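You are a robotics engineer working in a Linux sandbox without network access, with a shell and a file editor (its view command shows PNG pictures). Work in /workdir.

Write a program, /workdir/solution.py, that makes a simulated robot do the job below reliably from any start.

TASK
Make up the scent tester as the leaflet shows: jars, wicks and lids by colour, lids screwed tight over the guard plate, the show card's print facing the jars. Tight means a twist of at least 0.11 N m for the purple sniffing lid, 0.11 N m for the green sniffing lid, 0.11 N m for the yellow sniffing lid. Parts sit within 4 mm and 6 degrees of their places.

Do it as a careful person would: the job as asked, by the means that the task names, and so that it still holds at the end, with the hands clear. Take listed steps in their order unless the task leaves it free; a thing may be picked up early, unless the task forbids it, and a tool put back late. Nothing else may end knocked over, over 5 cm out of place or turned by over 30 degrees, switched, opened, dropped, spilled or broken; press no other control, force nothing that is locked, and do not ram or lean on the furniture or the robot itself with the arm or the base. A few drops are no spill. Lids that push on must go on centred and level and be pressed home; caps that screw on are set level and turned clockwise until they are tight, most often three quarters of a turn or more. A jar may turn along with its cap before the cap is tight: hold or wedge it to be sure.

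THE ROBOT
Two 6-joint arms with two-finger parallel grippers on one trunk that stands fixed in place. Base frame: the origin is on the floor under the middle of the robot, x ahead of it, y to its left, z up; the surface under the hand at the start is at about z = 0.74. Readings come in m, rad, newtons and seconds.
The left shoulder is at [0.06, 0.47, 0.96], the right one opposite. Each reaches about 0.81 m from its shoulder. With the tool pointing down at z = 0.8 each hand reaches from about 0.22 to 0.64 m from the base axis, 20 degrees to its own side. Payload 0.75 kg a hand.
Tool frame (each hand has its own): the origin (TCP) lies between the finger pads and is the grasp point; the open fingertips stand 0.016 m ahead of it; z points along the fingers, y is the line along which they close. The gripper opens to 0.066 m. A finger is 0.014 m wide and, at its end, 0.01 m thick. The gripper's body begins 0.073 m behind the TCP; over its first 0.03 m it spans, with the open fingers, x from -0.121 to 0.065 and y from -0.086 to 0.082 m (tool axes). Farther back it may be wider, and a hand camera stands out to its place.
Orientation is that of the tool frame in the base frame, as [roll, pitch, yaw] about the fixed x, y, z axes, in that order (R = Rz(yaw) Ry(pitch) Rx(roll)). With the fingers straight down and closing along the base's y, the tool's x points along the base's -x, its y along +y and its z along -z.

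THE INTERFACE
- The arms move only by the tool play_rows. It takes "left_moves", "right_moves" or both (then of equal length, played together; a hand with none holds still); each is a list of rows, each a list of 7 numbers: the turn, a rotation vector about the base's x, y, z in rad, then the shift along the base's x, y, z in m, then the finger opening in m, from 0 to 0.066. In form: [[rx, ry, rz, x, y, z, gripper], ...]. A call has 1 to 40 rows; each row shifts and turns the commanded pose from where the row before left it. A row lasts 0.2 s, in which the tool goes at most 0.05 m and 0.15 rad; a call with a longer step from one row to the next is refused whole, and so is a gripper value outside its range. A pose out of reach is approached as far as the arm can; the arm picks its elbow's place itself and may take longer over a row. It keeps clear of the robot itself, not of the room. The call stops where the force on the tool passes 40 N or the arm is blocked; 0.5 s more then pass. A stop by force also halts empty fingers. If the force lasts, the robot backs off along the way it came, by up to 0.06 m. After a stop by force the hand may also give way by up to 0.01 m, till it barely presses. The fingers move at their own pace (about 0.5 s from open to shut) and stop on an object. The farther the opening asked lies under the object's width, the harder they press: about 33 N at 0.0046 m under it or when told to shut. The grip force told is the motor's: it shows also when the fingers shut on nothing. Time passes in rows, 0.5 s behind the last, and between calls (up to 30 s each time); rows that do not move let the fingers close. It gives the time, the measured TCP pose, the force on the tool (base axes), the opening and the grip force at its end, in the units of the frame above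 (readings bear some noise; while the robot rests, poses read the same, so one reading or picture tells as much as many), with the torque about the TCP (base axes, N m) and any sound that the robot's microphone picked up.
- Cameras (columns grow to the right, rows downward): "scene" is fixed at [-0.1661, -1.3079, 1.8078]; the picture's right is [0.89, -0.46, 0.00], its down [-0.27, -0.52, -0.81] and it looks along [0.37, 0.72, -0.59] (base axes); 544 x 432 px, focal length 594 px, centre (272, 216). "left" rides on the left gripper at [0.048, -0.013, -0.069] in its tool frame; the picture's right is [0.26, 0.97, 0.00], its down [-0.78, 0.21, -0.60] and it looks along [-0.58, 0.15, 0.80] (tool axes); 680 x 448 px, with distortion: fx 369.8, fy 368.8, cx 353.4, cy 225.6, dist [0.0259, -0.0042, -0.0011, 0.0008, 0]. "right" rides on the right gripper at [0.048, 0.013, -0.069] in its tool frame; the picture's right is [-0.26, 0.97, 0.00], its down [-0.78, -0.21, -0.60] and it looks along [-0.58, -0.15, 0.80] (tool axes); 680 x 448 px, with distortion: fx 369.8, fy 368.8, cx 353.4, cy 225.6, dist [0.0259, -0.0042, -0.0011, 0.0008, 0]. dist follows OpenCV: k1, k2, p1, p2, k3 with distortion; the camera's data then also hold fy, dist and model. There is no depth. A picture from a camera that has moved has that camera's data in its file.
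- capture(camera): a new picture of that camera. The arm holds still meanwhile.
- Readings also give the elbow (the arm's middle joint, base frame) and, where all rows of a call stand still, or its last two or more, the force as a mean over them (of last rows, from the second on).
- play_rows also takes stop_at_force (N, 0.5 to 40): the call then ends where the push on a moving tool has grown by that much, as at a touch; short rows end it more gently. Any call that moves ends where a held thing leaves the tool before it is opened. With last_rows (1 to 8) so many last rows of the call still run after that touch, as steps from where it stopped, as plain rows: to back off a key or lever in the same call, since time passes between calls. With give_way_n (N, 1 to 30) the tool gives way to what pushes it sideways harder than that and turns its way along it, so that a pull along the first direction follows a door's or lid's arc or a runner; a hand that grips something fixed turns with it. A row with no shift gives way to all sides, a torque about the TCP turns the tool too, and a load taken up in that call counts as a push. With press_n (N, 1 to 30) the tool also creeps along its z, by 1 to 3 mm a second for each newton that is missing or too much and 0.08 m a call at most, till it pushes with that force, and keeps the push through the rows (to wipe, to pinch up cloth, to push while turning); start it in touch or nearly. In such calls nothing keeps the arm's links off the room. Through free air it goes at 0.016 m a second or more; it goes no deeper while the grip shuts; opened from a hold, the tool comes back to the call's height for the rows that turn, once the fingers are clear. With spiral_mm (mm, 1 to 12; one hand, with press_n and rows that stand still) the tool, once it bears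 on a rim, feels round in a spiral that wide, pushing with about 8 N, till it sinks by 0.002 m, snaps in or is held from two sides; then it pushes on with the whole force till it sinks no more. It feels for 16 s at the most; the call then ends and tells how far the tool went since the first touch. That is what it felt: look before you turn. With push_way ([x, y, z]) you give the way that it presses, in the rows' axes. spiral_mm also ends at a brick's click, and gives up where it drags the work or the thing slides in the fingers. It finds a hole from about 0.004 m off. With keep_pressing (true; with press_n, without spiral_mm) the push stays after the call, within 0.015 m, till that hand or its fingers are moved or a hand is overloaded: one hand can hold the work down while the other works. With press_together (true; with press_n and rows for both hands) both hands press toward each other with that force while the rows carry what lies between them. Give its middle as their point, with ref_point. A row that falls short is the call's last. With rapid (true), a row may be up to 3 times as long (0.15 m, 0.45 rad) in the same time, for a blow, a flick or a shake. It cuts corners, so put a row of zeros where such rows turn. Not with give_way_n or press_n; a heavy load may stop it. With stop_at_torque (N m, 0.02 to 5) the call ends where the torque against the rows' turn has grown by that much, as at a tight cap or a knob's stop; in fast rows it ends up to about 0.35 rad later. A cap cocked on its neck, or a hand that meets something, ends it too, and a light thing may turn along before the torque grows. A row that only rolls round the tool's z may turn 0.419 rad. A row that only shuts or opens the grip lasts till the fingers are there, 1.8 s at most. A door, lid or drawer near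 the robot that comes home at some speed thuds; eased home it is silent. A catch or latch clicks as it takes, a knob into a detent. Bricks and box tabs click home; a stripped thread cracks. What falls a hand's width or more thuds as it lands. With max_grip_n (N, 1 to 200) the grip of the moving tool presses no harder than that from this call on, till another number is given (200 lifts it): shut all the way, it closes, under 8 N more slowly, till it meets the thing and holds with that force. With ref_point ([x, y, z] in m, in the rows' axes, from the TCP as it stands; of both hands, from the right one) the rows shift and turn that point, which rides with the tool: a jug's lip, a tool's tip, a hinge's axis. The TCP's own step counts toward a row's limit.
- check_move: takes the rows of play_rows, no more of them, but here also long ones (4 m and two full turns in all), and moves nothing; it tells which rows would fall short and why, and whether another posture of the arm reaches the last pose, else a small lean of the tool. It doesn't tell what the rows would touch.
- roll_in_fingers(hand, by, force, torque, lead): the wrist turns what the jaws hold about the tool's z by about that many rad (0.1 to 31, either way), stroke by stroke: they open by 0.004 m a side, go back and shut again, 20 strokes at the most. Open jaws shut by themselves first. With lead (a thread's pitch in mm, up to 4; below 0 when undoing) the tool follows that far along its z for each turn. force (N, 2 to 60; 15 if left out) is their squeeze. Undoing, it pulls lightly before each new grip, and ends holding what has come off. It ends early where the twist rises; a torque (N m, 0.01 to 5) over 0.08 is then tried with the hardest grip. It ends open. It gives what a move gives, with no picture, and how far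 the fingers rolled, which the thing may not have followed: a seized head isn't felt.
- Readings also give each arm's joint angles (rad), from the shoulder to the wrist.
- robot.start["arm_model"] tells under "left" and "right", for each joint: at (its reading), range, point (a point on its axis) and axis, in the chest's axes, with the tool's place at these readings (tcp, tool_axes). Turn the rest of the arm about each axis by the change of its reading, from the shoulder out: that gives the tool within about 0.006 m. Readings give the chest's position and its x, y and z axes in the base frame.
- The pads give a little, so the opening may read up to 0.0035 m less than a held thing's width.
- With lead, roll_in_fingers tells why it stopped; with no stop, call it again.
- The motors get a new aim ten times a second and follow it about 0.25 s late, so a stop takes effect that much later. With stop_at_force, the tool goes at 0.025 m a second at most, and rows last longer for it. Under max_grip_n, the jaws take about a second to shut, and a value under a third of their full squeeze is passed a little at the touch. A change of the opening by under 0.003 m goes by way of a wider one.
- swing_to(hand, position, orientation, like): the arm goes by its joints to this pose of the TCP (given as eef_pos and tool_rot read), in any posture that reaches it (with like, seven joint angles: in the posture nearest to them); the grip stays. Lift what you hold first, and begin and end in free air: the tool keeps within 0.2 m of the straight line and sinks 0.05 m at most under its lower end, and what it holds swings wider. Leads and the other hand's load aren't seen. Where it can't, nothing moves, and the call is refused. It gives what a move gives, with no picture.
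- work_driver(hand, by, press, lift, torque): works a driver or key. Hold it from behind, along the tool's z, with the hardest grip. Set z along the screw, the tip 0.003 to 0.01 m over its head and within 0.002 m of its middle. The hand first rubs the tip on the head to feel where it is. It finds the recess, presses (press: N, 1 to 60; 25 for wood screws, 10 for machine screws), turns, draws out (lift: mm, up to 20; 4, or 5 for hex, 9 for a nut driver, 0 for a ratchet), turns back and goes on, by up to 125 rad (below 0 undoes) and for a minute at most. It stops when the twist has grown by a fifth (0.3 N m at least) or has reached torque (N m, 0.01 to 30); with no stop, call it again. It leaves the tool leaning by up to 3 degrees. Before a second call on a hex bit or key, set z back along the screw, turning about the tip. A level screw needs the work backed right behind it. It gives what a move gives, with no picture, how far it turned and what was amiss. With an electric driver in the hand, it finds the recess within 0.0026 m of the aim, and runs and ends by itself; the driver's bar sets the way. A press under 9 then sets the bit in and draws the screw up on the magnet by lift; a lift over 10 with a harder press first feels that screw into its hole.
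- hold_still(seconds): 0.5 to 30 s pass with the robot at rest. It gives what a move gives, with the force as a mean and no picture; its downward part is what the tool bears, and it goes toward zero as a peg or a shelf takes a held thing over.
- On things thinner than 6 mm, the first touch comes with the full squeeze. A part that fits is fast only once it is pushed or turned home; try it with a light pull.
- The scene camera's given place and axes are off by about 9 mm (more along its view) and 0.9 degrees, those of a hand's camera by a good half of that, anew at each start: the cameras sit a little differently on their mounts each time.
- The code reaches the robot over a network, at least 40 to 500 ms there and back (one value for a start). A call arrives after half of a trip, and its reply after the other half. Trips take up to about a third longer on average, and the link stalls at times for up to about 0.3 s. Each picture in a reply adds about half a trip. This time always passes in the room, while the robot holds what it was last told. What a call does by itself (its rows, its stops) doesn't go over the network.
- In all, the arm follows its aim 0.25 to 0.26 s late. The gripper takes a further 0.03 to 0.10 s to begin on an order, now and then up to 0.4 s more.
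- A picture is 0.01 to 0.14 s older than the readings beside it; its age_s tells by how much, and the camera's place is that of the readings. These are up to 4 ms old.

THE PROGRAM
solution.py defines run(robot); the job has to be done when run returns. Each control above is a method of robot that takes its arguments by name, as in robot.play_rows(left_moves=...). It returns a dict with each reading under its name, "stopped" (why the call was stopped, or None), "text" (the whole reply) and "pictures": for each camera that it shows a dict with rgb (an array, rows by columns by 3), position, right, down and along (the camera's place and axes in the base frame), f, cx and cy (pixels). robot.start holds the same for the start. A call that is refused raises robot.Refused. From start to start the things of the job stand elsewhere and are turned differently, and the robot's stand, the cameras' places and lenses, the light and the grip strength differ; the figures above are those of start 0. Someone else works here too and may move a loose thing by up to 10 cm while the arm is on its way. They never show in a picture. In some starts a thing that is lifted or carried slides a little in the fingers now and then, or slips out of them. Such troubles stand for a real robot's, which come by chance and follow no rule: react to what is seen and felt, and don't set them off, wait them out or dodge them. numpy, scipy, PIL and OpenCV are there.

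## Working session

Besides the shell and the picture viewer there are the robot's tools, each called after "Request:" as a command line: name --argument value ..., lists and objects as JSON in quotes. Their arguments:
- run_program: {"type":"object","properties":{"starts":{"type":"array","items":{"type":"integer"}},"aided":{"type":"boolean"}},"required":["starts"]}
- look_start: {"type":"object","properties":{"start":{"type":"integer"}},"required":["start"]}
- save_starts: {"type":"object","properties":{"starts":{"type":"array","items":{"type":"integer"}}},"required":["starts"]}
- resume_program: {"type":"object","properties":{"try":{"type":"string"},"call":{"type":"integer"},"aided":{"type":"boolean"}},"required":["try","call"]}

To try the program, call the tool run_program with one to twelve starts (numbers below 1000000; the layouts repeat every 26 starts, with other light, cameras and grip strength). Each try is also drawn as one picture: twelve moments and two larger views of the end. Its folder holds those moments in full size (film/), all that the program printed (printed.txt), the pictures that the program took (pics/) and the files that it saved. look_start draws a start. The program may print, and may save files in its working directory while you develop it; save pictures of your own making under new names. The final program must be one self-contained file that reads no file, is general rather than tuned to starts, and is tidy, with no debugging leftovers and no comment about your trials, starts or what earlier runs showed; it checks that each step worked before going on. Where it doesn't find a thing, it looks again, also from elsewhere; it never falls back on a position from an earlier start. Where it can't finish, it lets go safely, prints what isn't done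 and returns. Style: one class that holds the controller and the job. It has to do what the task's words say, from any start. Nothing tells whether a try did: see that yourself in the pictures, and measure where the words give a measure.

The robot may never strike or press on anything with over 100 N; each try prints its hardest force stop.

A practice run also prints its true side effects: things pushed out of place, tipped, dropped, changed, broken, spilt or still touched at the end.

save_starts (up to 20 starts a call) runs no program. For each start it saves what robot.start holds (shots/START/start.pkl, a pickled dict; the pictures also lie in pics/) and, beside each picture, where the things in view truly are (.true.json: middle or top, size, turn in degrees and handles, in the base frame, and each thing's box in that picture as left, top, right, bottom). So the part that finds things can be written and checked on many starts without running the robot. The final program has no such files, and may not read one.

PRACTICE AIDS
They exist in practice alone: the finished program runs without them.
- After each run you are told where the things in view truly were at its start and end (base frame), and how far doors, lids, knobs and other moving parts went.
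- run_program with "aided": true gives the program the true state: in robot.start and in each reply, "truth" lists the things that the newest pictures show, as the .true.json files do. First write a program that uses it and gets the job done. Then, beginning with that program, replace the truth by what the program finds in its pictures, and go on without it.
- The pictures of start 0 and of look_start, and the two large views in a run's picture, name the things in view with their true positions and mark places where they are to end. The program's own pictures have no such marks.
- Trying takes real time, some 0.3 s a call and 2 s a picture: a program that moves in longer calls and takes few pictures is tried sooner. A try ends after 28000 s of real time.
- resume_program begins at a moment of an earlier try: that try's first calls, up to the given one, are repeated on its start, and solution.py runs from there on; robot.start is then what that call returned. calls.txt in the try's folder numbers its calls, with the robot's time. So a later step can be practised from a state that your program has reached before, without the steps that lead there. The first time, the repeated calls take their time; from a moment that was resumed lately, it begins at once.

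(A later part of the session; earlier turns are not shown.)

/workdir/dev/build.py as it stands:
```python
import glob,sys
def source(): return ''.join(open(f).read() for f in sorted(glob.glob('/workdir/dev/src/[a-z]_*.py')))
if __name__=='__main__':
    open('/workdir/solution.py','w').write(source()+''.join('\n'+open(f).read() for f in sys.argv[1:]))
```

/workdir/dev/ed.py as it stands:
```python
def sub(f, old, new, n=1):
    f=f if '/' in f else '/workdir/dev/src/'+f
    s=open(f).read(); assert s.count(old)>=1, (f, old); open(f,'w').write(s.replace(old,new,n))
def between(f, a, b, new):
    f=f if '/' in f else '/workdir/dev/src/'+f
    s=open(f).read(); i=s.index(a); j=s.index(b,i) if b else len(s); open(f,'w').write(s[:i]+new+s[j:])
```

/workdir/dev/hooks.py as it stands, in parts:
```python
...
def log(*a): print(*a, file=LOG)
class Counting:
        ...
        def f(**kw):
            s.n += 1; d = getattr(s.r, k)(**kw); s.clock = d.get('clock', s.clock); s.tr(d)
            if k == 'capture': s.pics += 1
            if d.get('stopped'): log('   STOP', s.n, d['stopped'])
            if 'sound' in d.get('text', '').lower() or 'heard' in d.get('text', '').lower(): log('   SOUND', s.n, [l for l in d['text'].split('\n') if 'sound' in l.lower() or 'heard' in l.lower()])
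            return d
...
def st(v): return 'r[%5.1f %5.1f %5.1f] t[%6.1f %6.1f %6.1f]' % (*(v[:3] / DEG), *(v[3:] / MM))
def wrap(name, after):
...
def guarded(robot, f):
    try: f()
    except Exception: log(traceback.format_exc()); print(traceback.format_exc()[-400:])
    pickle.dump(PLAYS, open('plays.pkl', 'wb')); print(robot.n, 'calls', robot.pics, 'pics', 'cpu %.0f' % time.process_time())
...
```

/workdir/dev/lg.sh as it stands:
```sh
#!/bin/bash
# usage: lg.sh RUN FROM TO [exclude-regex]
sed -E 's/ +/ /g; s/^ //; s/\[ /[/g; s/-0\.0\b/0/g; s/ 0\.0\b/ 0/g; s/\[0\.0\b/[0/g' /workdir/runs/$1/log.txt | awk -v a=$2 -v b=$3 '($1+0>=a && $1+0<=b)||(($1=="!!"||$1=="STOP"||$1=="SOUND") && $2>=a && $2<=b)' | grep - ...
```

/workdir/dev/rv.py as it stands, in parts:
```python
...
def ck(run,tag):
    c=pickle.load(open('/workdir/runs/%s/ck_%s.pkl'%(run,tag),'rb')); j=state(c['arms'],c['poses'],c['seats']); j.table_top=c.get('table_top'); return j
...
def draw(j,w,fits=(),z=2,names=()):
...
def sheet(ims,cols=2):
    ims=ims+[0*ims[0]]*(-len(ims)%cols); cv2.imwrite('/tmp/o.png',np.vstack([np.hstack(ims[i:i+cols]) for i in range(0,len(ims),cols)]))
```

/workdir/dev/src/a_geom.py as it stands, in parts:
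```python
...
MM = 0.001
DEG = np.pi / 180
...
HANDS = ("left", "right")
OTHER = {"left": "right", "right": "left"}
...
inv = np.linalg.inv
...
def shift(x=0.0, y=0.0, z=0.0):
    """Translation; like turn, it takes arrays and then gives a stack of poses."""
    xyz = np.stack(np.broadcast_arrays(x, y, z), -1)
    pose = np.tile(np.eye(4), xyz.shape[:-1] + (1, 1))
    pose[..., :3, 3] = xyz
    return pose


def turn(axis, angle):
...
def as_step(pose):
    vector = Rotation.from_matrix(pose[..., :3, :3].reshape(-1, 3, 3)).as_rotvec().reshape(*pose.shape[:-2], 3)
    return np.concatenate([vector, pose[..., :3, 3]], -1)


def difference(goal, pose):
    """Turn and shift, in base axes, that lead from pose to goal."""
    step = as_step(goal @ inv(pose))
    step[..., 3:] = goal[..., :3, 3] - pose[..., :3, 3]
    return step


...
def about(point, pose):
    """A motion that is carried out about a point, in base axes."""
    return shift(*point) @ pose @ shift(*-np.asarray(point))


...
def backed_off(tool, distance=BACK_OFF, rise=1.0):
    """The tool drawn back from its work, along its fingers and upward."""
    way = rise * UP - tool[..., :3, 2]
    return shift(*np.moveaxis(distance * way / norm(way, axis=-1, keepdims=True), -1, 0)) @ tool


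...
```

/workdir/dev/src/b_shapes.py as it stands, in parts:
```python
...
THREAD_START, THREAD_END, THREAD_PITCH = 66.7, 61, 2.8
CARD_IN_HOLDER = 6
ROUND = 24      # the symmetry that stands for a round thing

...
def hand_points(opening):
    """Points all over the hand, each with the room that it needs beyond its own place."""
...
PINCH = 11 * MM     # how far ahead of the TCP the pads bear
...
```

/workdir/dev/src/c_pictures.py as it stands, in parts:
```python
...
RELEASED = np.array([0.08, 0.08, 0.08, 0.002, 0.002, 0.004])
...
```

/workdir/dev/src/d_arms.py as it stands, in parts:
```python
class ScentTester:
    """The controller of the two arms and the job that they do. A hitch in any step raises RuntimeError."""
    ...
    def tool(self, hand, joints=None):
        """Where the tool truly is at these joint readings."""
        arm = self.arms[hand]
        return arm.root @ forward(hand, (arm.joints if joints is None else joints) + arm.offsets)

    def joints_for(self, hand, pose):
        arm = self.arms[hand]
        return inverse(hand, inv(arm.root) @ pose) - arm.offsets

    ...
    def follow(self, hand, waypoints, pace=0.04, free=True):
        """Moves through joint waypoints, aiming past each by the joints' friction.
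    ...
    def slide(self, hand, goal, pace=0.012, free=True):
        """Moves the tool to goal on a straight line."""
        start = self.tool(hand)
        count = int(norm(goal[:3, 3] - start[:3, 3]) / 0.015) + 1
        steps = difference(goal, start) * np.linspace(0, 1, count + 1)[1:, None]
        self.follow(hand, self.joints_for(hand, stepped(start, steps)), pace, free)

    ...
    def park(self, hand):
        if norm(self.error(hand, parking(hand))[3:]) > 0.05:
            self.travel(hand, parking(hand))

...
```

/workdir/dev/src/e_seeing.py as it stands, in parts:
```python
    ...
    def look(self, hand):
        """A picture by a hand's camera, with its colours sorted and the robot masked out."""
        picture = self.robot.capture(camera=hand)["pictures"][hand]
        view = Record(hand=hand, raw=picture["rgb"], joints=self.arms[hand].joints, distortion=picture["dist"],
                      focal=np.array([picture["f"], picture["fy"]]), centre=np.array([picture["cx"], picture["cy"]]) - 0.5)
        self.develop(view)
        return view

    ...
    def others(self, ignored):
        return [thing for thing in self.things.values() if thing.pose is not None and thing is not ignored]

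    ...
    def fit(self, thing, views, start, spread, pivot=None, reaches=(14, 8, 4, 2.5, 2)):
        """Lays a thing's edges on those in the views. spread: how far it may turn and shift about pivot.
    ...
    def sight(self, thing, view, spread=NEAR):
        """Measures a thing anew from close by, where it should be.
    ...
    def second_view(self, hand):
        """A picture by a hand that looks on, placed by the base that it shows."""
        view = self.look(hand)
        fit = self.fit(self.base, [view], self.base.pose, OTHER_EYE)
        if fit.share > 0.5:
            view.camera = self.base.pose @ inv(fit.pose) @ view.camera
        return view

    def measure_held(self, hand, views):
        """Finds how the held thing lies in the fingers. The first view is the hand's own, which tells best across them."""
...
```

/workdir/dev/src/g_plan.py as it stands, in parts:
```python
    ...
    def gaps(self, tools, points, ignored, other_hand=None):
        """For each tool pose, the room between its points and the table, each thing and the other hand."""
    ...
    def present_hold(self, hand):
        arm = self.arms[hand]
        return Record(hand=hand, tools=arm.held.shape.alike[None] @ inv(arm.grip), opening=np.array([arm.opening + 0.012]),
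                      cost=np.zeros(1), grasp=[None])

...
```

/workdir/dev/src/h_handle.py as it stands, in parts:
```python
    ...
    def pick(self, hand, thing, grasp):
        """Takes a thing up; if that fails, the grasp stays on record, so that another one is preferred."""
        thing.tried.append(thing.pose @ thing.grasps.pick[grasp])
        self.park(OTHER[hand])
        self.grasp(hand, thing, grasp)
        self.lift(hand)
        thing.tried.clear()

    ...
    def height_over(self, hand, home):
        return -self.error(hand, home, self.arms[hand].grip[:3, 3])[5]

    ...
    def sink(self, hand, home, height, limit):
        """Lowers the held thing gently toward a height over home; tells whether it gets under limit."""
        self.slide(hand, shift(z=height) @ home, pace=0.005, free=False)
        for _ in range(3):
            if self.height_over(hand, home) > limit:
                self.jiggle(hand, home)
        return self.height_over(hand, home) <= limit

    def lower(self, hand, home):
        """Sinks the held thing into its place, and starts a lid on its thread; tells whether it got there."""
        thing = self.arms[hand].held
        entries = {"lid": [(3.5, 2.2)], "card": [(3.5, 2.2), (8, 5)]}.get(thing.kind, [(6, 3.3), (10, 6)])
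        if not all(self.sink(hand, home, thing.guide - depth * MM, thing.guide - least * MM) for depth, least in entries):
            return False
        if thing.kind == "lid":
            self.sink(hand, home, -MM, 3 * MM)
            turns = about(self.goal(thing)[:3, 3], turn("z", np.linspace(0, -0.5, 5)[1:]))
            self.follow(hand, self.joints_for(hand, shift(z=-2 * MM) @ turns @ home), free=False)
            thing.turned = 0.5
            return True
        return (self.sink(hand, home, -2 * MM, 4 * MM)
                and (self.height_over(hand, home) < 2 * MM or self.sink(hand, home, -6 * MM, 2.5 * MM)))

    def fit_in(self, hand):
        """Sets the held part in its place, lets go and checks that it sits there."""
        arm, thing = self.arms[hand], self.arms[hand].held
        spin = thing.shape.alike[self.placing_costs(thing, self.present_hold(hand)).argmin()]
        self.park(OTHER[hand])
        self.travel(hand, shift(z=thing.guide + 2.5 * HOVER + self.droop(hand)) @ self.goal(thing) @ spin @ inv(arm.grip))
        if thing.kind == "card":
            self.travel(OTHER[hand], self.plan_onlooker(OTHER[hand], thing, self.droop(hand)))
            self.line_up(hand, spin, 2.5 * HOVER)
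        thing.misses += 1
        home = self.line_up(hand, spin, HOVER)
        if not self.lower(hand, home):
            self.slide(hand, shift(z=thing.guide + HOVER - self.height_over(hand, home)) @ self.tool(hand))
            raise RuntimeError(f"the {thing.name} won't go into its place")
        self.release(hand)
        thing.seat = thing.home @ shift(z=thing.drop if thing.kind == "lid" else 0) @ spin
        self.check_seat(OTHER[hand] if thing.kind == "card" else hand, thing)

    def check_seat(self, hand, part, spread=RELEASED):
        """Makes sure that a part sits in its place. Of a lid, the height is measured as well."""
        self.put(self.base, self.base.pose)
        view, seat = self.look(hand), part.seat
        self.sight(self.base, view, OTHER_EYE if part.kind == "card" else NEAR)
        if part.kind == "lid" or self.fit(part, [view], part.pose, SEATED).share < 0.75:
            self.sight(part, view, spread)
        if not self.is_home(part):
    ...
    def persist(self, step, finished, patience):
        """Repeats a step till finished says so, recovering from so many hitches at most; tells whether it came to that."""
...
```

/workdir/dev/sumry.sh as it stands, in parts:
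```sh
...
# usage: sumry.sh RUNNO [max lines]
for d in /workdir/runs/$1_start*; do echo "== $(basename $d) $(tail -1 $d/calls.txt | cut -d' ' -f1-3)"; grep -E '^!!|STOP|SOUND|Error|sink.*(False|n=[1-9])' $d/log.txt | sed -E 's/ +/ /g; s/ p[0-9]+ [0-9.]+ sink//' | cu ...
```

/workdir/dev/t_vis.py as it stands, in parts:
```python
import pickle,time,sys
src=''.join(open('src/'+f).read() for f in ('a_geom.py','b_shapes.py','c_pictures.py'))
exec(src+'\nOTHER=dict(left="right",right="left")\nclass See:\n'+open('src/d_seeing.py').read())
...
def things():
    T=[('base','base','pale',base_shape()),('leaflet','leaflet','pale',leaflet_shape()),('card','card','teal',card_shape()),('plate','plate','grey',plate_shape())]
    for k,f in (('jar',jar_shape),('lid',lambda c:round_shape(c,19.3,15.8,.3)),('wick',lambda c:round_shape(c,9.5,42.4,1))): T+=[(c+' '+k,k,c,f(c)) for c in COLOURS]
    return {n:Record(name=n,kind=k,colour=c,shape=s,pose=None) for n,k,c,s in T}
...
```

```bash
cd /workdir/dev; python3 - <<'E'
from ed import *
between('h_handle.py','    def lower(self, hand, home):','    def fit_in(self, hand):','''    def lower(self, hand, home):
        """Sinks the held thing into its place, and starts a lid on its thread; tells whether it got there."""
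        thing = self.arms[hand].held
        entries = [(3.5, 2.2)] if thing.kind in ("lid", "card") else [(6, 3.3), (10, 6)]
        if not all(self.sink(hand, home, thing.guide - depth * MM, thing.guide - least * MM) for depth, least in entries):
            return False
        if thing.kind == "card":
            return self.slot_in(hand)
        if thing.kind == "lid":
            self.sink(hand, home, -MM, 3 * MM)
            turns = about(self.goal(thing)[:3, 3], turn("z", np.linspace(0, -0.5, 5)[1:]))
            self.follow(hand, self.joints_for(hand, shift(z=-2 * MM) @ turns @ home), free=False)
            thing.turned = 0.5
            return True
        return (self.sink(hand, home, -2 * MM, 4 * MM)
                and (self.height_over(hand, home) < 2 * MM or self.sink(hand, home, -6 * MM, 2.5 * MM)))

    def slot_in(self, hand):
        """Sinks the card from the mouth of its slot to the floor while the other hand looks on; tells whether it got there.

        The card swings in the fingers if one end bears on the rim; it is then drawn toward its lower end."""
        arm, card, aside = self.arms[hand], self.arms[hand].held, 0.0
        for _ in range(6):
            view = self.look(hand)
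            self.sight(self.base, view)
            self.measure_held(hand, [view, self.second_view(OTHER[hand])])
            goal = self.goal(card)
            _, swing, _, along, _, height = as_step(inv(goal) @ card.pose)
            higher_end = height + CARD_HALF_WIDTH * MM * abs(swing)
            if higher_end < 2.5 * MM:
                return True
            entered = higher_end < card.guide - 4 * MM
            if entered:
                aside = 0.0
            elif abs(swing) > 1.2 * DEG:
                aside += 1.5 * MM * np.sign(swing)
                self.slide(hand, goal @ shift(aside - along, 0, 0.5 * MM) @ inv(goal) @ self.tool(hand), pace=0.005, free=False)
            target = -2.5 * MM if entered else card.guide - 8 * MM
            self.sink(hand, goal @ shift(aside) @ inv(arm.grip), target, target + 4.5 * MM)
        return False

''')
sub('b_shapes.py','CARD_IN_HOLDER = 6\n','CARD_HALF_WIDTH, CARD_IN_HOLDER = 80, 6\n')
E
cat > card.py <<'E'
def _mh(s, r, pre, h, v):
    t = s.arms[h].held
    if t.kind == 'card' and len(v) > 1: return 'POSE ' + st(as_step(inv(s.goal(t)) @ t.pose))
wrap('measure_held', _mh)
def run(robot):
    robot = Counting(robot); s = ScentTester(robot)
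    def go():
        ready = s.persist(s.calibrate, lambda: s.calibrated, 3); card = s.parts[-1]
        for k in range(4):
            ok = s.persist(partial(s.advance, card), partial(s.is_done, card), 4)
            c, b = robot.truth['card'] if 'card' in robot.truth else None, None
            log('RESULT', k, ok); print('card', k, ok)
            if not ok or k == 3: break
            plan = s.plan(card); s.pick(plan.hand, card, plan.grasp); s.slide(plan.hand, shift(z=0.01) @ s.tool(plan.hand))
        for h in HANDS: s.park(h)
    guarded(robot, go)
E
python3 build.py hooks.py card.py; cat /tmp/dry_a.txt /tmp/dry_b.txt | grep -B1 '^   '
```

```text
(no output)
```

Request:
run_program --starts '[104,106,108,109,112,121,123,129]' --aided true

```text
start 104: the program ran to its end; ended at 386 s after 218 calls; force stops 0; side effects: none; picture: runs/033_start104/film.png
truly, at the start (base frame, m): tester base middle [0.45, -0.097, 0.754], turned -103.0 degrees; purple scent jar middle [0.62, 0.035, 0.77], turned 151.0 degrees; purple scent wick middle [0.658, 0.201, 0.762], turned -153.0 degrees; green scent jar middle [0.417, 0.098, 0.77], turned 68.0 degrees; green scent wick middle [0.693, 0.093, 0.762], turned -21.0 degrees; yellow scent jar middle [0.499, 0.128, 0.77], turned 97.0 degrees; yellow scent wick middle [0.486, 0.187, 0.762], turned 163.0 degrees; guard plate middle [0.623, -0.122, 0.747], turned -72.0 degrees; teal show card middle [0.625, -0.375, 0.801], turned -106.0 degrees; purple sniffing lid middle [0.481, -0.365, 0.748], turned 87.0 degrees; green sniffing lid middle [0.471, -0.257, 0.748], turned 76.0 degrees; yellow sniffing lid middle [0.365, -0.322, 0.748], turned 116.0 degrees; small left-foot grey bear slipper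 middle [0.387, 0.361, 0.773], turned -88.0 degrees; card holder middle [0.626, -0.376, 0.752], turned -106.0 degrees; purple size ticket middle [0.541, 0.355, 0.767], turned -90.0 degrees; grey size ticket middle [0.577, 0.355, 0.767], turned -90.0 degrees
truly, at the end (base frame, m): tester base middle [0.45, -0.097, 0.754], turned -103.0 degrees; purple scent jar middle [0.62, 0.035, 0.77], turned 151.0 degrees; purple scent wick middle [0.658, 0.201, 0.762], turned -153.0 degrees; green scent jar middle [0.417, 0.098, 0.77], turned 68.0 degrees; green scent wick middle [0.693, 0.093, 0.762], turned -21.0 degrees; yellow scent jar middle [0.499, 0.128, 0.77], turned 97.0 degrees; yellow scent wick middle [0.486, 0.187, 0.762], turned 163.0 degrees; guard plate middle [0.623, -0.122, 0.747], turned -72.0 degrees; teal show card middle [0.504, -0.109, 0.807], turned -103.0 degrees; purple sniffing lid middle [0.481, -0.365, 0.748], turned 87.0 degrees; green sniffing lid middle [0.471, -0.257, 0.748], turned 76.0 degrees; yellow sniffing lid middle [0.365, -0.322, 0.748], turned 116.0 degrees; small right-foot purple rabbit slipper middle [0.388, 0.458, 0.768], turned 85.0 degrees; small left-foot grey bear slipper middle [0.387, 0.361, 0.773], turned -88.0 degrees; purple size ticket middle [0.541, 0.355, 0.767], turned -90.0 degrees; long carton tray middle [0.387, 0.7, 0.753], turned -90.0 degrees
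card 0 True
card 1 True
card 2 True
card 3 True
218 calls 84 pics cpu 60

start 106: the program ran to its end; ended at 274 s after 125 calls; force stops 0; side effects: none; picture: runs/033_start106/film.png
truly, at the start (base frame, m): tester base middle [0.457, 0.034, 0.754], turned -83.0 degrees; purple scent jar middle [0.517, 0.242, 0.77], turned -95.0 degrees; purple scent wick middle [0.418, 0.36, 0.762], turned 108.0 degrees; green scent jar middle [0.397, 0.303, 0.77], turned -12.0 degrees; green scent wick middle [0.594, 0.307, 0.762], turned 28.0 degrees; yellow scent jar middle [0.481, 0.183, 0.77], turned -177.0 degrees; yellow scent wick middle [0.46, 0.356, 0.762], turned -68.0 degrees; guard plate middle [0.656, 0.058, 0.747], turned 95.0 degrees; teal show card middle [0.632, -0.231, 0.801], turned -111.0 degrees; purple sniffing lid middle [0.418, -0.292, 0.748], turned 6.0 degrees; green sniffing lid middle [0.46, -0.178, 0.748], turned 73.0 degrees; yellow sniffing lid middle [0.376, -0.168, 0.748], turned 112.0 degrees; small left-foot grey bear slipper middle [0.387, 0.511, 0.773], turned -88.0 degrees; purple size ticket middle [0.541, 0.505, 0.767], turned -90.0 degrees; grey size ticket middle [0.577, 0.505, 0.767], turned -90.0 degrees; pink size ticket middle [0.613, 0.505, 0.767], turned -90.0 degrees
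truly, at the end (base frame, m): tester base middle [0.457, 0.034, 0.754], turned -83.0 degrees; purple scent jar middle [0.517, 0.242, 0.77], turned -95.0 degrees; purple scent wick middle [0.418, 0.36, 0.762], turned 108.0 degrees; green scent jar middle [0.397, 0.303, 0.77], turned -12.0 degrees; green scent wick middle [0.594, 0.307, 0.762], turned 28.0 degrees; yellow scent jar middle [0.481, 0.183, 0.77], turned -177.0 degrees; yellow scent wick middle [0.46, 0.356, 0.762], turned -68.0 degrees; guard plate middle [0.656, 0.058, 0.747], turned 95.0 degrees; teal show card middle [0.517, 0.041, 0.807], turned -83.0 degrees; purple sniffing lid middle [0.418, -0.292, 0.748], turned 6.0 degrees; green sniffing lid middle [0.46, -0.178, 0.748], turned 73.0 degrees; yellow sniffing lid middle [0.376, -0.168, 0.748], turned 112.0 degrees; tester leaflet middle [0.832, 0.099, 0.873], turned -90.0 degrees; card holder middle [0.633, -0.231, 0.752], turned -111.0 degrees; deep shelf board middle [0.396, -0.588, 0.753], turned -90.0 degrees; shallow shelf board middle [0.531, -0.588, 0.753], turned -90.0 degrees
card 0 True
card 1 True
rasp)
    ~~~~~~~~~~^^^^^^^^^^^^^^^^^^^^
  File "solution.py", line 1435, in grasp
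    self.sight(thing, view, spread)
    ~~~~~~~~~~^^^^^^^^^^^^^^^^^^^^^
  File "solution.py", line 1817, in g
    try: r = f(self, *a, **k)
             ~^^^^^^^^^^^^^^^
  File "solution.py", line 1061, in sight
    raise RuntimeError(f"the {thing.name} isn't where it was")
RuntimeError: the card isn't where it was

125 calls 51 pics cpu 44

start 108: the program ran to its end; ended at 496 s after 191 calls; force stops 0; side effects: none; picture: runs/033_start108/film.png
truly, at the start (base frame, m): tester base middle [0.448, -0.035, 0.754], turned 85.0 degrees; purple scent jar middle [0.659, 0.216, 0.77], turned 54.0 degrees; purple scent wick middle [0.591, 0.175, 0.762], turned -137.0 degrees; green scent jar middle [0.373, 0.125, 0.77], turned 0.0 degrees; green scent wick middle [0.501, 0.242, 0.762], turned 113.0 degrees; yellow scent jar middle [0.666, 0.12, 0.77], turned -14.0 degrees; yellow scent wick middle [0.337, 0.189, 0.762], turned -122.0 degrees; guard plate middle [0.59, -0.008, 0.747], turned -86.0 degrees; teal show card middle [0.659, -0.226, 0.801], turned -89.0 degrees; purple sniffing lid middle [0.368, -0.308, 0.748], turned 87.0 degrees; green sniffing lid middle [0.366, -0.196, 0.748], turned 127.0 degrees; yellow sniffing lid middle [0.525, -0.238, 0.748], turned -63.0 degrees; small left-foot grey bear slipper middle [0.387, 0.461, 0.773], turned -88.0 degrees; purple size ticket middle [0.541, 0.455, 0.767], turned -90.0 degrees
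truly, at the end (base frame, m): tester base middle [0.448, -0.035, 0.754], turned 85.0 degrees; purple scent jar middle [0.659, 0.216, 0.77], turned 54.0 degrees; purple scent wick middle [0.591, 0.175, 0.762], turned -137.0 degrees; green scent jar middle [0.373, 0.125, 0.77], turned 0.0 degrees; green scent wick middle [0.501, 0.242, 0.762], turned 113.0 degrees; yellow scent jar middle [0.666, 0.12, 0.77], turned -14.0 degrees; yellow scent wick middle [0.337, 0.189, 0.762], turned -122.0 degrees; guard plate middle [0.59, -0.008, 0.747], turned -86.0 degrees; teal show card middle [0.317, -0.058, 0.741], turned -97.0 degrees; purple sniffing lid middle [0.368, -0.308, 0.748], turned 87.0 degrees; green sniffing lid middle [0.366, -0.196, 0.748], turned 127.0 degrees; yellow sniffing lid middle [0.525, -0.238, 0.748], turned -63.0 degrees; small left-foot grey bear slipper middle [0.387, 0.461, 0.773], turned -88.0 degrees; small right-foot purple rabbit slipper middle [0.388, 0.558, 0.768], turned 85.0 degrees; deep shelf board middle [0.396, -0.638, 0.753], turned -90.0 degrees; purple size ticket middle [0.541, 0.455, 0.767], turned -90.0 degrees
Hitch: the card has moved.
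Hitch: the card isn't where it was.
Hitch: the card is nowhere to be seen.
Hitch: the card is nowhere to be seen.
card 0 False
191 calls 78 pics cpu 150

start 109: the program ran to its end; ended at 208 s after 101 calls; force stops 0; side effects: none; picture: runs/033_start109/film.png
truly, at the start (base frame, m): tester base middle [0.501, -0.092, 0.754], turned 178.0 degrees; purple scent jar middle [0.673, 0.085, 0.77], turned 76.0 degrees; purple scent wick middle [0.576, 0.174, 0.762], turned 62.0 degrees; green scent jar middle [0.452, 0.105, 0.77], turned -156.0 degrees; green scent wick middle [0.673, 0.159, 0.762], turned 64.0 degrees; yellow scent jar middle [0.546, 0.081, 0.77], turned -143.0 degrees; yellow scent wick middle [0.48, 0.167, 0.762], turned 37.0 degrees; guard plate middle [0.679, -0.161, 0.747], turned -102.0 degrees; teal show card middle [0.687, -0.373, 0.801], turned -88.0 degrees; purple sniffing lid middle [0.526, -0.365, 0.748], turned -124.0 degrees; green sniffing lid middle [0.553, -0.254, 0.748], turned -75.0 degrees; yellow sniffing lid middle [0.469, -0.291, 0.748], turned 78.0 degrees; small left-foot grey bear slipper middle [0.487, 0.361, 0.773], turned -88.0 degrees; purple size ticket middle [0.641, 0.355, 0.767], turned -90.0 degrees; small right-foot purple rabbit slipper middle [0.488, 0.458, 0.768], turned 85.0 degrees; grey size ticket middle [0.677, 0.355, 0.767], turned -90.0 degrees
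truly, at the end (base frame, m): tester base middle [0.501, -0.092, 0.754], turned 178.0 degrees; purple scent jar middle [0.673, 0.085, 0.77], turned 76.0 degrees; purple scent wick middle [0.576, 0.174, 0.762], turned 62.0 degrees; green scent jar middle [0.452, 0.105, 0.77], turned -156.0 degrees; yellow scent jar middle [0.546, 0.081, 0.77], turned -143.0 degrees; yellow scent wick middle [0.48, 0.167, 0.762], turned 37.0 degrees; guard plate middle [0.679, -0.161, 0.747], turned -102.0 degrees; teal show card middle [0.5, -0.153, 0.807], turned 178.0 degrees; purple sniffing lid middle [0.526, -0.365, 0.748], turned -124.0 degrees; green sniffing lid middle [0.553, -0.254, 0.748], turned -75.0 degrees; yellow sniffing lid middle [0.469, -0.291, 0.748], turned 78.0 degrees; card holder middle [0.7, -0.372, 0.752], turned -88.0 degrees; small right-foot purple rabbit slipper middle [0.488, 0.458, 0.768], turned 85.0 degrees; small left-foot grey bear slipper middle [0.487, 0.361, 0.773], turned -88.0 degrees; tester leaflet middle [0.882, -0.128, 0.873], turned -99.0 degrees
card 0 True
rasp)
    ~~~~~~~~~~^^^^^^^^^^^^^^^^^^^^
  File "solution.py", line 1435, in grasp
    self.sight(thing, view, spread)
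    ~~~~~~~~~~^^^^^^^^^^^^^^^^^^^^^
  File "solution.py", line 1817, in g
    try: r = f(self, *a, **k)
             ~^^^^^^^^^^^^^^^
  File "solution.py", line 1061, in sight
    raise RuntimeError(f"the {thing.name} isn't where it was")
RuntimeError: the card isn't where it was

101 calls 43 pics cpu 51

start 112: the program ran to its end; ended at 216 s after 99 calls; force stops 0; side effects: none; picture: runs/033_start112/film.png
truly, at the start (base frame, m): tester base middle [0.465, -0.058, 0.754], turned -72.0 degrees; purple scent jar middle [0.667, 0.096, 0.77], turned -46.0 degrees; purple scent wick middle [0.659, 0.157, 0.762], turned 37.0 degrees; green scent jar middle [0.437, 0.14, 0.77], turned -36.0 degrees; green scent wick middle [0.567, 0.21, 0.762], turned -90.0 degrees; yellow scent jar middle [0.551, 0.138, 0.77], turned -74.0 degrees; yellow scent wick middle [0.43, 0.256, 0.762], turned 84.0 degrees; guard plate middle [0.654, -0.056, 0.747], turned 74.0 degrees; teal show card middle [0.638, -0.275, 0.801], turned -79.0 degrees; purple sniffing lid middle [0.539, -0.339, 0.748], turned -72.0 degrees; green sniffing lid middle [0.51, -0.251, 0.748], turned -175.0 degrees; yellow sniffing lid middle [0.441, -0.295, 0.748], turned 105.0 degrees; small left-foot grey bear slipper middle [0.437, 0.411, 0.773], turned -88.0 degrees; card holder middle [0.639, -0.275, 0.752], turned -79.0 degrees
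truly, at the end (base frame, m): tester base middle [0.465, -0.058, 0.754], turned -72.0 degrees; purple scent jar middle [0.667, 0.096, 0.77], turned -46.0 degrees; purple scent wick middle [0.659, 0.157, 0.762], turned 37.0 degrees; green scent jar middle [0.437, 0.14, 0.77], turned -36.0 degrees; green scent wick middle [0.567, 0.21, 0.762], turned -90.0 degrees; yellow scent jar middle [0.551, 0.138, 0.77], turned -74.0 degrees; yellow scent wick middle [0.43, 0.256, 0.762], turned 84.0 degrees; guard plate middle [0.654, -0.056, 0.747], turned 74.0 degrees; teal show card middle [0.522, -0.038, 0.807], turned -72.0 degrees; purple sniffing lid middle [0.539, -0.339, 0.748], turned -72.0 degrees; green sniffing lid middle [0.51, -0.251, 0.748], turned -175.0 degrees; yellow sniffing lid middle [0.441, -0.295, 0.748], turned 105.0 degrees; card holder middle [0.646, -0.274, 0.752], turned -80.0 degrees; tester leaflet middle [0.835, -0.17, 0.873], turned -94.0 degrees; deep shelf board middle [0.447, -0.688, 0.753], turned -90.0 degrees
card 0 True
rasp)
    ~~~~~~~~~~^^^^^^^^^^^^^^^^^^^^
  File "solution.py", line 1435, in grasp
    self.sight(thing, view, spread)
    ~~~~~~~~~~^^^^^^^^^^^^^^^^^^^^^
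  File "solution.py", line 1817, in g
    try: r = f(self, *a, **k)
             ~^^^^^^^^^^^^^^^
  File "solution.py", line 1061, in sight
    raise RuntimeError(f"the {thing.name} isn't where it was")
RuntimeError: the card isn't where it was

99 calls 39 pics cpu 45

start 121: the program ran to its end; ended at 266 s after 138 calls; force stops 0; side effects: none; picture: runs/033_start121/film.png
truly, at the start (base frame, m): tester base middle [0.454, -0.048, 0.754], turned 3.0 degrees; purple scent jar middle [0.722, 0.148, 0.77], turned 27.0 degrees; purple scent wick middle [0.387, 0.225, 0.762], turned 100.0 degrees; green scent jar middle [0.473, 0.075, 0.77], turned 125.0 degrees; green scent wick middle [0.642, 0.192, 0.762], turned -117.0 degrees; yellow scent jar middle [0.446, 0.164, 0.77], turned -8.0 degrees; yellow scent wick middle [0.532, 0.177, 0.762], turned 78.0 degrees; guard plate middle [0.617, -0.012, 0.747], turned -87.0 degrees; teal show card middle [0.618, -0.23, 0.801], turned -88.0 degrees; purple sniffing lid middle [0.387, -0.295, 0.748], turned -1.0 degrees; green sniffing lid middle [0.511, -0.241, 0.748], turned 50.0 degrees; yellow sniffing lid middle [0.355, -0.224, 0.748], turned 14.0 degrees; card holder middle [0.619, -0.23, 0.752], turned -88.0 degrees; tester leaflet middle [0.776, -0.111, 0.873], turned -87.0 degrees; small left-foot grey bear slipper middle [0.387, 0.461, 0.773], turned -88.0 degrees; deep shelf board middle [0.396, -0.638, 0.753], turned -90.0 degrees
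truly, at the end (base frame, m): tester base middle [0.454, -0.048, 0.754], turned 3.0 degrees; purple scent jar middle [0.722, 0.148, 0.77], turned 27.0 degrees; purple scent wick middle [0.387, 0.225, 0.762], turned 100.0 degrees; green scent jar middle [0.473, 0.075, 0.77], turned 125.0 degrees; green scent wick middle [0.642, 0.192, 0.762], turned -117.0 degrees; yellow scent jar middle [0.446, 0.164, 0.77], turned -8.0 degrees; yellow scent wick middle [0.532, 0.177, 0.762], turned 78.0 degrees; guard plate middle [0.617, -0.012, 0.747], turned -87.0 degrees; teal show card middle [0.45, 0.013, 0.807], turned 3.0 degrees; purple sniffing lid middle [0.387, -0.295, 0.748], turned -1.0 degrees; yellow sniffing lid middle [0.355, -0.224, 0.748], turned 14.0 degrees; card holder middle [0.638, -0.229, 0.752], turned -88.0 degrees; tester leaflet middle [0.776, -0.111, 0.873], turned -87.0 degrees; deep shelf board middle [0.396, -0.638, 0.753], turned -90.0 degrees; shallow shelf board middle [0.531, -0.638, 0.753], turned -90.0 degrees
card 0 True
card 1 True
rasp)
    ~~~~~~~~~~^^^^^^^^^^^^^^^^^^^^
  File "solution.py", line 1435, in grasp
    self.sight(thing, view, spread)
    ~~~~~~~~~~^^^^^^^^^^^^^^^^^^^^^
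  File "solution.py", line 1817, in g
    try: r = f(self, *a, **k)
             ~^^^^^^^^^^^^^^^
  File "solution.py", line 1061, in sight
    raise RuntimeError(f"the {thing.name} isn't where it was")
RuntimeError: the card isn't where it was

138 calls 55 pics cpu 64

start 123: the program ran to its end; ended at 226 s after 97 calls; force stops 0; side effects: none; picture: runs/033_start123/film.png
truly, at the start (base frame, m): tester base middle [0.403, -0.055, 0.754], turned 85.0 degrees; purple scent jar middle [0.527, -0.086, 0.77], turned 107.0 degrees; purple scent wick middle [0.482, 0.132, 0.762], turned 71.0 degrees; green scent jar middle [0.35, 0.166, 0.77], turned -114.0 degrees; green scent wick middle [0.694, 0.2, 0.762], turned 42.0 degrees; yellow scent jar middle [0.544, 0.135, 0.77], turned -115.0 degrees; yellow scent wick middle [0.423, 0.127, 0.762], turned -140.0 degrees; guard plate middle [0.608, -0.054, 0.747], turned -92.0 degrees; teal show card middle [0.599, -0.295, 0.801], turned -90.0 degrees; purple sniffing lid middle [0.509, -0.336, 0.748], turned -150.0 degrees; green sniffing lid middle [0.527, -0.237, 0.748], turned -1.0 degrees; yellow sniffing lid middle [0.428, -0.261, 0.748], turned -17.0 degrees; small left-foot grey bear slipper middle [0.387, 0.411, 0.773], turned -88.0 degrees
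truly, at the end (base frame, m): tester base middle [0.403, -0.055, 0.754], turned 85.0 degrees; purple scent jar middle [0.527, -0.086, 0.77], turned 107.0 degrees; purple scent wick middle [0.482, 0.132, 0.762], turned 71.0 degrees; green scent jar middle [0.35, 0.166, 0.77], turned -114.0 degrees; green scent wick middle [0.694, 0.2, 0.762], turned 42.0 degrees; yellow scent jar middle [0.544, 0.135, 0.77], turned -115.0 degrees; yellow scent wick middle [0.423, 0.127, 0.762], turned -140.0 degrees; guard plate middle [0.608, -0.054, 0.747], turned -92.0 degrees; teal show card middle [0.342, -0.049, 0.807], turned 85.0 degrees; purple sniffing lid middle [0.509, -0.336, 0.748], turned -150.0 degrees; green sniffing lid middle [0.527, -0.237, 0.748], turned -1.0 degrees; yellow sniffing lid middle [0.428, -0.261, 0.748], turned -17.0 degrees; small left-foot grey bear slipper middle [0.387, 0.411, 0.773], turned -88.0 degrees; small right-foot purple rabbit slipper middle [0.388, 0.508, 0.768], turned 85.0 degrees; card holder middle [0.598, -0.295, 0.752], turned -90.0 degrees; purple size ticket middle [0.541, 0.405, 0.767], turned -90.0 degrees
card 0 True
rasp)
    ~~~~~~~~~~^^^^^^^^^^^^^^^^^^^^
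  File "solution.py", line 1435, in grasp
    self.sight(thing, view, spread)
    ~~~~~~~~~~^^^^^^^^^^^^^^^^^^^^^
  File "solution.py", line 1817, in g
    try: r = f(self, *a, **k)
             ~^^^^^^^^^^^^^^^
  File "solution.py", line 1061, in sight
    raise RuntimeError(f"the {thing.name} isn't where it was")
RuntimeError: the card isn't where it was

97 calls 41 pics cpu 43

start 129: the program ran to its end; ended at 235 s after 109 calls; force stops 0; side effects: none; picture: runs/033_start129/film.png
truly, at the start (base frame, m): tester base middle [0.444, -0.094, 0.754], turned -43.0 degrees; purple scent jar middle [0.655, 0.038, 0.77], turned 160.0 degrees; purple scent wick middle [0.514, 0.126, 0.762], turned 74.0 degrees; green scent jar middle [0.432, 0.089, 0.77], turned -169.0 degrees; green scent wick middle [0.559, 0.191, 0.762], turned 178.0 degrees; yellow scent jar middle [0.589, 0.071, 0.77], turned -98.0 degrees; yellow scent wick middle [0.331, 0.159, 0.762], turned -91.0 degrees; guard plate middle [0.612, -0.127, 0.747], turned -97.0 degrees; teal show card middle [0.626, -0.344, 0.801], turned -75.0 degrees; purple sniffing lid middle [0.415, -0.297, 0.748], turned -76.0 degrees; green sniffing lid middle [0.512, -0.286, 0.748], turned -94.0 degrees; yellow sniffing lid middle [0.352, -0.28, 0.748], turned 108.0 degrees; small left-foot grey bear slipper middle [0.387, 0.361, 0.773], turned -88.0 degrees; purple size ticket middle [0.541, 0.355, 0.767], turned -90.0 degrees; grey size ticket middle [0.577, 0.355, 0.767], turned -90.0 degrees; small right-foot purple rabbit slipper middle [0.388, 0.458, 0.768], turned 85.0 degrees
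truly, at the end (base frame, m): tester base middle [0.444, -0.094, 0.754], turned -43.0 degrees; purple scent jar middle [0.655, 0.038, 0.77], turned 160.0 degrees; purple scent wick middle [0.514, 0.126, 0.762], turned 74.0 degrees; green scent jar middle [0.432, 0.089, 0.77], turned -169.0 degrees; green scent wick middle [0.559, 0.191, 0.762], turned 178.0 degrees; yellow scent jar middle [0.589, 0.071, 0.77], turned -98.0 degrees; yellow scent wick middle [0.331, 0.159, 0.762], turned -91.0 degrees; guard plate middle [0.612, -0.127, 0.747], turned -97.0 degrees; teal show card middle [0.486, -0.05, 0.807], turned -43.0 degrees; purple sniffing lid middle [0.415, -0.297, 0.748], turned -76.0 degrees; green sniffing lid middle [0.512, -0.286, 0.748], turned -94.0 degrees; yellow sniffing lid middle [0.352, -0.28, 0.748], turned 108.0 degrees; tester leaflet middle [0.802, -0.099, 0.873], turned -92.0 degrees; card holder middle [0.634, -0.341, 0.752], turned -75.0 degrees; grey size ticket middle [0.577, 0.355, 0.767], turned -90.0 degrees; small left-foot grey bear slipper middle [0.387, 0.361, 0.773], turned -88.0 degrees
card 0 True
rasp)
    ~~~~~~~~~~^^^^^^^^^^^^^^^^^^^^
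  File "solution.py", line 1435, in grasp
    self.sight(thing, view, spread)
    ~~~~~~~~~~^^^^^^^^^^^^^^^^^^^^^
  File "solution.py", line 1817, in g
    try: r = f(self, *a, **k)
             ~^^^^^^^^^^^^^^^
  File "solution.py", line 1061, in sight
    raise RuntimeError(f"the {thing.name} isn't where it was")
RuntimeError: the card isn't where it was

109 calls 46 pics cpu 46
```

```bash
cd /workdir/dev; for s in 104 106 109 112 121 123 129; do echo == $s; grep -E 'POSE|sink|lower|RESULT|^!!|=====' /workdir/runs/033_start$s/log.txt | sed -E 's/ +/ /g; s/^ //; s/\[ /[/g; s/ p[0-9]+ [0-9.]+ / /' | cut -c1-120 | awk '/POSE/{if($0 ~ /t\[.* [23][0-9]\.[0-9]\]/||$0 ~ /t\[.* [456789][0-9]\.[0-9]\]/) next}1' | head -32; done
```

```text
== 104
54 plan ======== card right cost 0.8 direct tilt 7 w 3 sq True
65 plan ======== card right cost 0.3 direct held
79 sink card to -3 True n=1 (3.0 1.3 -0.1) (-1.7 -1.7 -10.2)
81 measure_held POSE r[0.5 0.4 0.8] t[0.2 -0.5 5.7]
82 sink card to -18 True n=0 (0.9 0.4 -15.8)
84 measure_held POSE r[0.8 -0.1 0.3] t[0.2 2.2 0.2]
84 lower card True 0.3
RESULT 0 True
89 plan ======== card right cost 0.7 direct tilt 7 w 3 sq True
100 plan ======== card right cost 0.4 direct held
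122 sink card to -3 True n=0 (-0.2 0.6 -3.1)
124 measure_held POSE r[0.2 -0.0 1.2] t[-0.1 -0.3 11.3]
125 sink card to -18 True n=0 (-0.2 0.5 -16.9)
127 measure_held POSE r[0.3 0.5 0.9] t[-0.6 -0.2 -0.3]
127 lower card True 0.6
RESULT 1 True
132 plan ======== card right cost 0.7 direct tilt 7 w 3 sq True
146 plan ======== card right cost 0.4 direct held
164 sink card to -3 True n=0 (-0.6 -0.2 -3.1)
166 measure_held POSE r[0.3 -0.1 0.9] t[0.7 -0.4 12.2]
167 sink card to -8 True n=0 (-0.5 0.3 -6.5)
169 measure_held POSE r[-0.3 0.3 1.0] t[-1.0 -1.2 9.9]
170 sink card to -18 True n=0 (-0.9 0.5 -15.3)
172 measure_held POSE r[-0.1 0.0 1.0] t[-0.5 -0.9 0.6]
172 lower card True 1.1
RESULT 2 True
177 plan ======== card right cost 0.7 direct tilt 7 w 3 sq True
188 plan ======== card right cost 0.3 direct held
206 sink card to -3 True n=0 (-0.5 0.3 -4.0)
208 measure_held POSE r[-0.0 -0.4 1.2] t[0.4 -0.6 10.1]
209 sink card to -18 True n=0 (0.5 -0.3 -17.2)
211 measure_held POSE r[0.3 0.5 1.0] t[-0.2 0.7 -0.4]
== 106
54 plan ======== card right cost 3.9 direct tilt 45 w 3 sq True
63 plan ======== card right cost 1.5 direct held
73 sink card to -3 True n=1 (0.4 -0.5 -0.9) (-0.8 -1.3 -7.8)
75 measure_held POSE r[-0.7 -0.5 -0.3] t[0.6 -0.7 7.9]
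76 sink card to -18 True n=0 (1.4 -0.4 -15.4)
78 measure_held POSE r[-0.3 -0.0 -0.3] t[0.5 0.1 0.5]
78 lower card True 0.8
RESULT 0 True
83 plan ======== card left cost 1.4 direct tilt 23 w 3 sq True
93 plan ======== card left cost 0.4 direct held
112 sink card to -3 True n=1 (1.1 -0.6 -1.3) (-1.1 1.2 -8.9)
114 measure_held POSE r[0.5 0.0 -0.7] t[-1.0 -0.1 6.7]
115 sink card to -18 True n=0 (2.0 -0.4 -16.1)
117 measure_held POSE r[0.8 0.0 -0.5] t[-0.3 2.7 -0.0]
117 lower card True 0.3
RESULT 1 True
122 plan ======== card left cost 1.4 direct tilt 23 w 3 sq True
!! 125 p51 sight the card isn't where it was [card 0.46/119]
== 109
54 plan ======== card right cost 4.5 direct tilt 7 w 3 sq False
64 plan ======== card right cost 0.2 direct held
88 sink card to -3 True n=0 (-0.3 -0.5 -5.8)
90 measure_held POSE r[0.0 0.1 -0.4] t[0.5 0.2 10.0]
91 sink card to -18 True n=0 (0.7 1.1 -15.4)
93 measure_held POSE r[0.4 -0.9 -2.3] t[-0.5 1.3 0.5]
93 lower card True 0.9
RESULT 0 True
98 plan ======== card right cost 0.6 direct tilt 7 w 3 sq True
!! 101 p43 sight the card isn't where it was [card 0.49/111]
== 112
54 plan ======== card right cost 4.8 direct tilt 38 w 3 sq False
65 plan ======== card right cost 0.9 direct held
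86 sink card to -3 True n=1 (2.4 1.1 0.5) (-1.6 -0.7 -7.0)
88 measure_held POSE r[0.2 -0.2 0.0] t[0.8 -0.1 8.4]
89 sink card to -18 True n=0 (1.7 0.6 -14.3)
91 measure_held POSE r[-0.8 0.1 0.2] t[0.1 0.8 0.9]
91 lower card True 2.3
RESULT 0 True
96 plan ======== card left cost 2.3 direct tilt 30 w 3 sq True
!! 99 p39 sight the card isn't where it was [card 0.43/135]
== 121
54 plan ======== card right cost 7.5 direct tilt 15 w 3 sq False
62 plan ======== card right cost 0.6 direct held
87 sink card to -3 True n=0 (-0.6 0.2 -8.8)
89 measure_held POSE r[-1.0 0.2 -0.2] t[-0.4 -1.5 7.2]
90 sink card to -18 True n=0 (1.1 -0.6 -15.3)
92 measure_held POSE r[-0.0 -0.2 -0.1] t[0.5 -0.9 0.9]
92 lower card True 0.7
RESULT 0 True
97 plan ======== card left cost 1.1 direct tilt 15 w 3 sq True
107 plan ======== card left cost 0.5 direct held
124 sink card to -3 True n=0 (0.5 0.0 -2.7)
126 measure_held POSE r[0.1 -0.5 -0.2] t[1.1 0.2 13.8]
128 sink card to -8 True n=1 (2.0 -1.3 -1.2) (-0.6 1.3 -14.9)
130 measure_held POSE r[1.9 0.4 0.1] t[0.2 3.5 1.3]
130 lower card True 0.5
RESULT 1 True
135 plan ======== card left cost 1.1 direct tilt 15 w 3 sq True
!! 138 p55 sight the card isn't where it was [card 0.49/116]
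== 123
54 plan ======== card right cost 0.7 direct tilt 0 w 3 sq True
62 plan ======== card right cost 0.2 direct held
81 sink card to -3 True n=0 (-0.2 0.8 -3.3)
83 measure_held POSE r[-1.2 0.1 0.1] t[0.6 -1.6 13.0]
84 sink card to -8 True n=0 (0.6 -0.4 -8.6)
86 measure_held POSE r[0.3 0.0 0.0] t[-0.1 -0.4 7.1]
87 sink card to -18 True n=0 (1.2 0.3 -15.8)
89 measure_held POSE r[-0.1 -0.1 -0.0] t[0.6 -1.3 0.5]
89 lower card True 0.2
RESULT 0 True
94 plan ======== card right cost 0.4 direct tilt 0 w 3 sq True
!! 97 p41 sight the card isn't where it was [card 0.42/119]
== 129
54 plan ======== card right cost 13.2 air tilt -30 w 3 sq False
63 plan ======== card right cost 8.5 air held
67 measure_held POSE r[0.4 0.1 -47.2] t[-38.8 -52.2 161.4]
79 plan ======== card left cost 2.5 direct held
92 sink card to -3 True n=1 (0.1 -1.2 -1.0) (-0.8 -1.0 -3.2)
94 measure_held POSE r[0.1 -1.4 -0.3] t[2.8 -0.0 14.1]
96 sink card to -8 True n=0 (0.3 0.6 -6.7)
98 measure_held POSE r[-0.8 -0.4 -0.5] t[-1.5 0.3 8.1]
99 sink card to -18 True n=0 (-0.2 0.4 -16.8)
101 measure_held POSE r[0.3 0.1 0.3] t[-0.7 -0.5 0.1]
101 lower card True -1.0
RESULT 0 True
106 plan ======== card left cost 1.6 direct tilt 30 w 3 sq True
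!! 109 p46 sight the card isn't where it was [card 0.43/126]
```

```bash
cd /workdir/dev; ./lg.sh 033_start108 54 110 'solve|XXXX' | sed -n 1,50p; cat /tmp/dry_a.txt /tmp/dry_b.txt | grep -B1 '^   '; wc -l /tmp/dry_?.txt
```

```text
54 p24 locate card 0.7092198581560284 [670.90 -217.90 747.57] -87 up 1.0
54 p24 locate purple jar 0.7845117845117845 [655.49 223.43 739.81] 55 up 1.0
54 p24 locate green jar 0.9473684210526315 [370.55 129.54 739.78] 1 up 1.0
54 p24 locate yellow jar 0.7996918335901386 [662.81 127.03 740.10] -13 up 1.0
54 p24 locate purple lid 0.91 [369.01 -302.89 739.95] -12 up 1.0
54 p24 locate green lid 0.8775510204081632 [366.11 -191.39 740.01] 28 up 1.0
54 p24 locate yellow lid 0.934984520123839 [524.73 -232.08 740.10] -7 up 1.0
54 p24 locate purple wick 1.0 [588.41 181.69 740.05] -10 up 1.0
54 p24 locate green wick 0.9940476190476191 [497.72 248.90 739.88] 18 up 1.0
54 p24 locate yellow wick 0.75 [332.52 193.35 739.95] -1 up 1.0
54 p24 locate plate 0.9632199861207494 [587.98 -1.64 739.23] 94 up 1.0
54 p24 advance CK card done False cpu 45
54 p24 plan ======== card right cost 4.5 direct tilt -7 w 3 sq False
55 p24 travel right r[-0.1 0.2 0.1] t[-0.2 0.9 -1.3] q[0.35 0.91 0.70 0.08 1.23 1.86]
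56 p25 sight card share 0.94 met 156 n1 r[-0.3 5.3 -1.2] t[-9.4 -2.0 0.1]
!! 56 advance the card has moved [card 0.94/166]
58 p25 fingers 66.0 -> 65.9 0.0N
60 p25 fingers 66.0 -> 65.9 0.1N
60 p25 recover ok
60 p25 plan ======== card right cost 7.7 direct tilt 7 w 3 sq False
61 p25 travel right r[-0.2 0.5 -0.1] t[-1.5 -1.5 -0.5] q[0.35 0.97 0.58 0.09 1.32 -1.25]
62 p26 sight card share 0.96 met 108 n1 r[0 0.7 0.1] t[-0.7 -2.2 0.1]
63 p26 slide r[0.1 0.5 -0.1] t[-1.4 0.6 -2.4] Fz 2
64 p26 settle r[0.1 -0.4 -0.2] t[1.0 0.4 -1.6]
65 p27 sight card share 0.87 met 92 n1 r[0 0 -0.1] t[-0.2 -1.6 0.1]
66 p27 slide r[0 -0.2 -0.3] t[0.8 -0.2 1.7] Fz 1
66 p27 settle r[0 -0.2 -0.3] t[1.0 -0.1 0.7]
67 p27 fingers 0 -> 4.2 32.9N
68 p27 slide r[0 0.3 0] t[4.2 0.9 -3.4] Fz 1
69 p28 measure_held card share 0.89 met 40 n1 r[0.1 2.0 0.4] t[-0.1 0.1 -0.5]
69 p28 advance CK card done False cpu 47
69 p28 plan ======== card right cost inf direct held
70 p28 travel right r[-0.2 0 -0.2] t[-0.4 -1.0 0.9] q[0.94 0.46 1.57 0.14 0.99 -0.67]
71 p29 measure_held card share 1.00 met 44 n1 r[0.1 1.2 0.1] t[-0.4 0.2 -1.7]
72 p29 settle r[0.4 0 -0.2] t[-0.7 0.7 1.0]
73 p29 slide r[-0.9 0.4 -0.1] t[-0.9 -2.8 -5.3] Fz 14
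75 p29 fingers 17.7 -> 17.9 0.1N
77 p29 fingers 66.0 -> 65.6 0.0N
78 p30 locate card 0 
!! 78 sight the card isn't where it was [card 0.08/153]
80 p30 fingers 66.0 -> 65.6 0.0N
82 p30 fingers 66.0 -> 65.6 0.1N
82 p30 recover ok
83 p30 travel right r[0.2 0.5 0.3] t[-0.3 0.1 -1.2] q[0.23 -0.54 2.21 0.02 1.49 0.26]
84 p30 travel left r[0.2 -0.3 -0.1] t[-0.4 0.4 -0.6] q[1.03 0.31 1.31 0.00 1.40 0.45]
86 p31 travel left r[0 0.3 -0.1] t[-1.0 0.9 -2.0] q[0.71 0.15 1.45 0.10 1.58 0.63]
88 p32 travel left r[-0.5 -0.2 -0.2] t[-0.3 -1.3 1.2] q[0.65 0.48 1.07 0.06 1.41 -0.13]
90 p33 travel left r[0.1 -0.3 -0.1] t[0.9 0.2 1.0] q[0.74 0.71 0.66 -0.09 1.68 1.23]
92 p34 travel left r[0.1 0.4 0.2] t[0.5 -1.0 -2.0] q[0.23 -0.55 2.21 0.05 1.44 0.24]
93 p34 travel right r[-0.1 0 0] t[1.6 -0.2 1.6] q[0.90 0.11 1.66 -0.01 1.29 0.34]
5  pj:L52 gj:R45 yj:L30 pw:L15R15 gw:L38 yw:L23 pp:R7R7 pl:R23 gl:R15 yl:R0 cc:R7x0 32s
      cc/r slide short 4
  18 /tmp/dry_a.txt
  20 /tmp/dry_b.txt
  38 total
```

```bash
cd /workdir/dev; cat > t_x.py <<'E'
from rv import *
ims=[]
for run,p in (('033_start123',41),('033_start112',39)):
    j,w=view(run,p); c=j.things['card']; f=j.fit(c,[w],c.pose,RELEASED); print(f.share,f.met,f.expected,st(difference(f.pose,c.pose)))
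    ims.append(draw(j,w,[(c,f)],1))
sheet(ims)
j=ck('033_start108','0069'); c=j.things['card']; h=j.present_hold('right'); G=j.goal(c)
T=G@h.tools[0]; print(j.joints_for('right',T), st(as_step(inv(c.pose)@j.tool('right')@shift(z=PINCH))))
for b in (0,.03,.05): print(j.joints_for('right',backed_off(T,b)), j.gaps(backed_off(T,b),hand_points(.016),c)/MM)
print([t.name for t in j.others(c)])
E
python3 t_x.py
```

```text
0.41876046901172526 50 119.4 r[  0.2  -0.3   2.1] t[  -1.3   -0.3   -1.6]
0.42962962962962964 58 135.0 r[  8.4   3.9   2.2] t[  -1.0   -0.9   -2.1]
[[  0.95   0.97   0.70  -0.07   1.63   2.61]] r[179.3   0.7 -14.9] t[   0.0    0.1   90.9]
[[  0.95   0.97   0.70  -0.07   1.63   2.61]] [[ 95.84  39.00  39.00  39.00  39.00  39.00  39.00  39.00  39.00  39.00  39.00  39.00  39.00  39.00  39.00  39.00  39.00]]
[[  0.95   0.98   0.59  -0.07   1.73   2.61]] [[125.74  39.00  39.00  39.00  39.00  39.00  39.00  39.00  39.00  39.00  39.00  39.00  39.00  39.00  39.00  39.00  39.00]]
[[  0.95   1.00   0.48  -0.07   1.82   2.60]] [[145.67  39.00  39.00  39.00  39.00  39.00  39.00  39.00  39.00  39.00  39.00  39.00  39.00  39.00  39.00  39.00  39.00]]
['base', 'leaflet', 'holder', 'trunk', 'left neighbour', 'right neighbour', 'purple jar', 'green jar', 'yellow jar', 'purple wick', 'green wick', 'yellow wick', 'plate', 'purple lid', 'green lid', 'yellow lid']
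```

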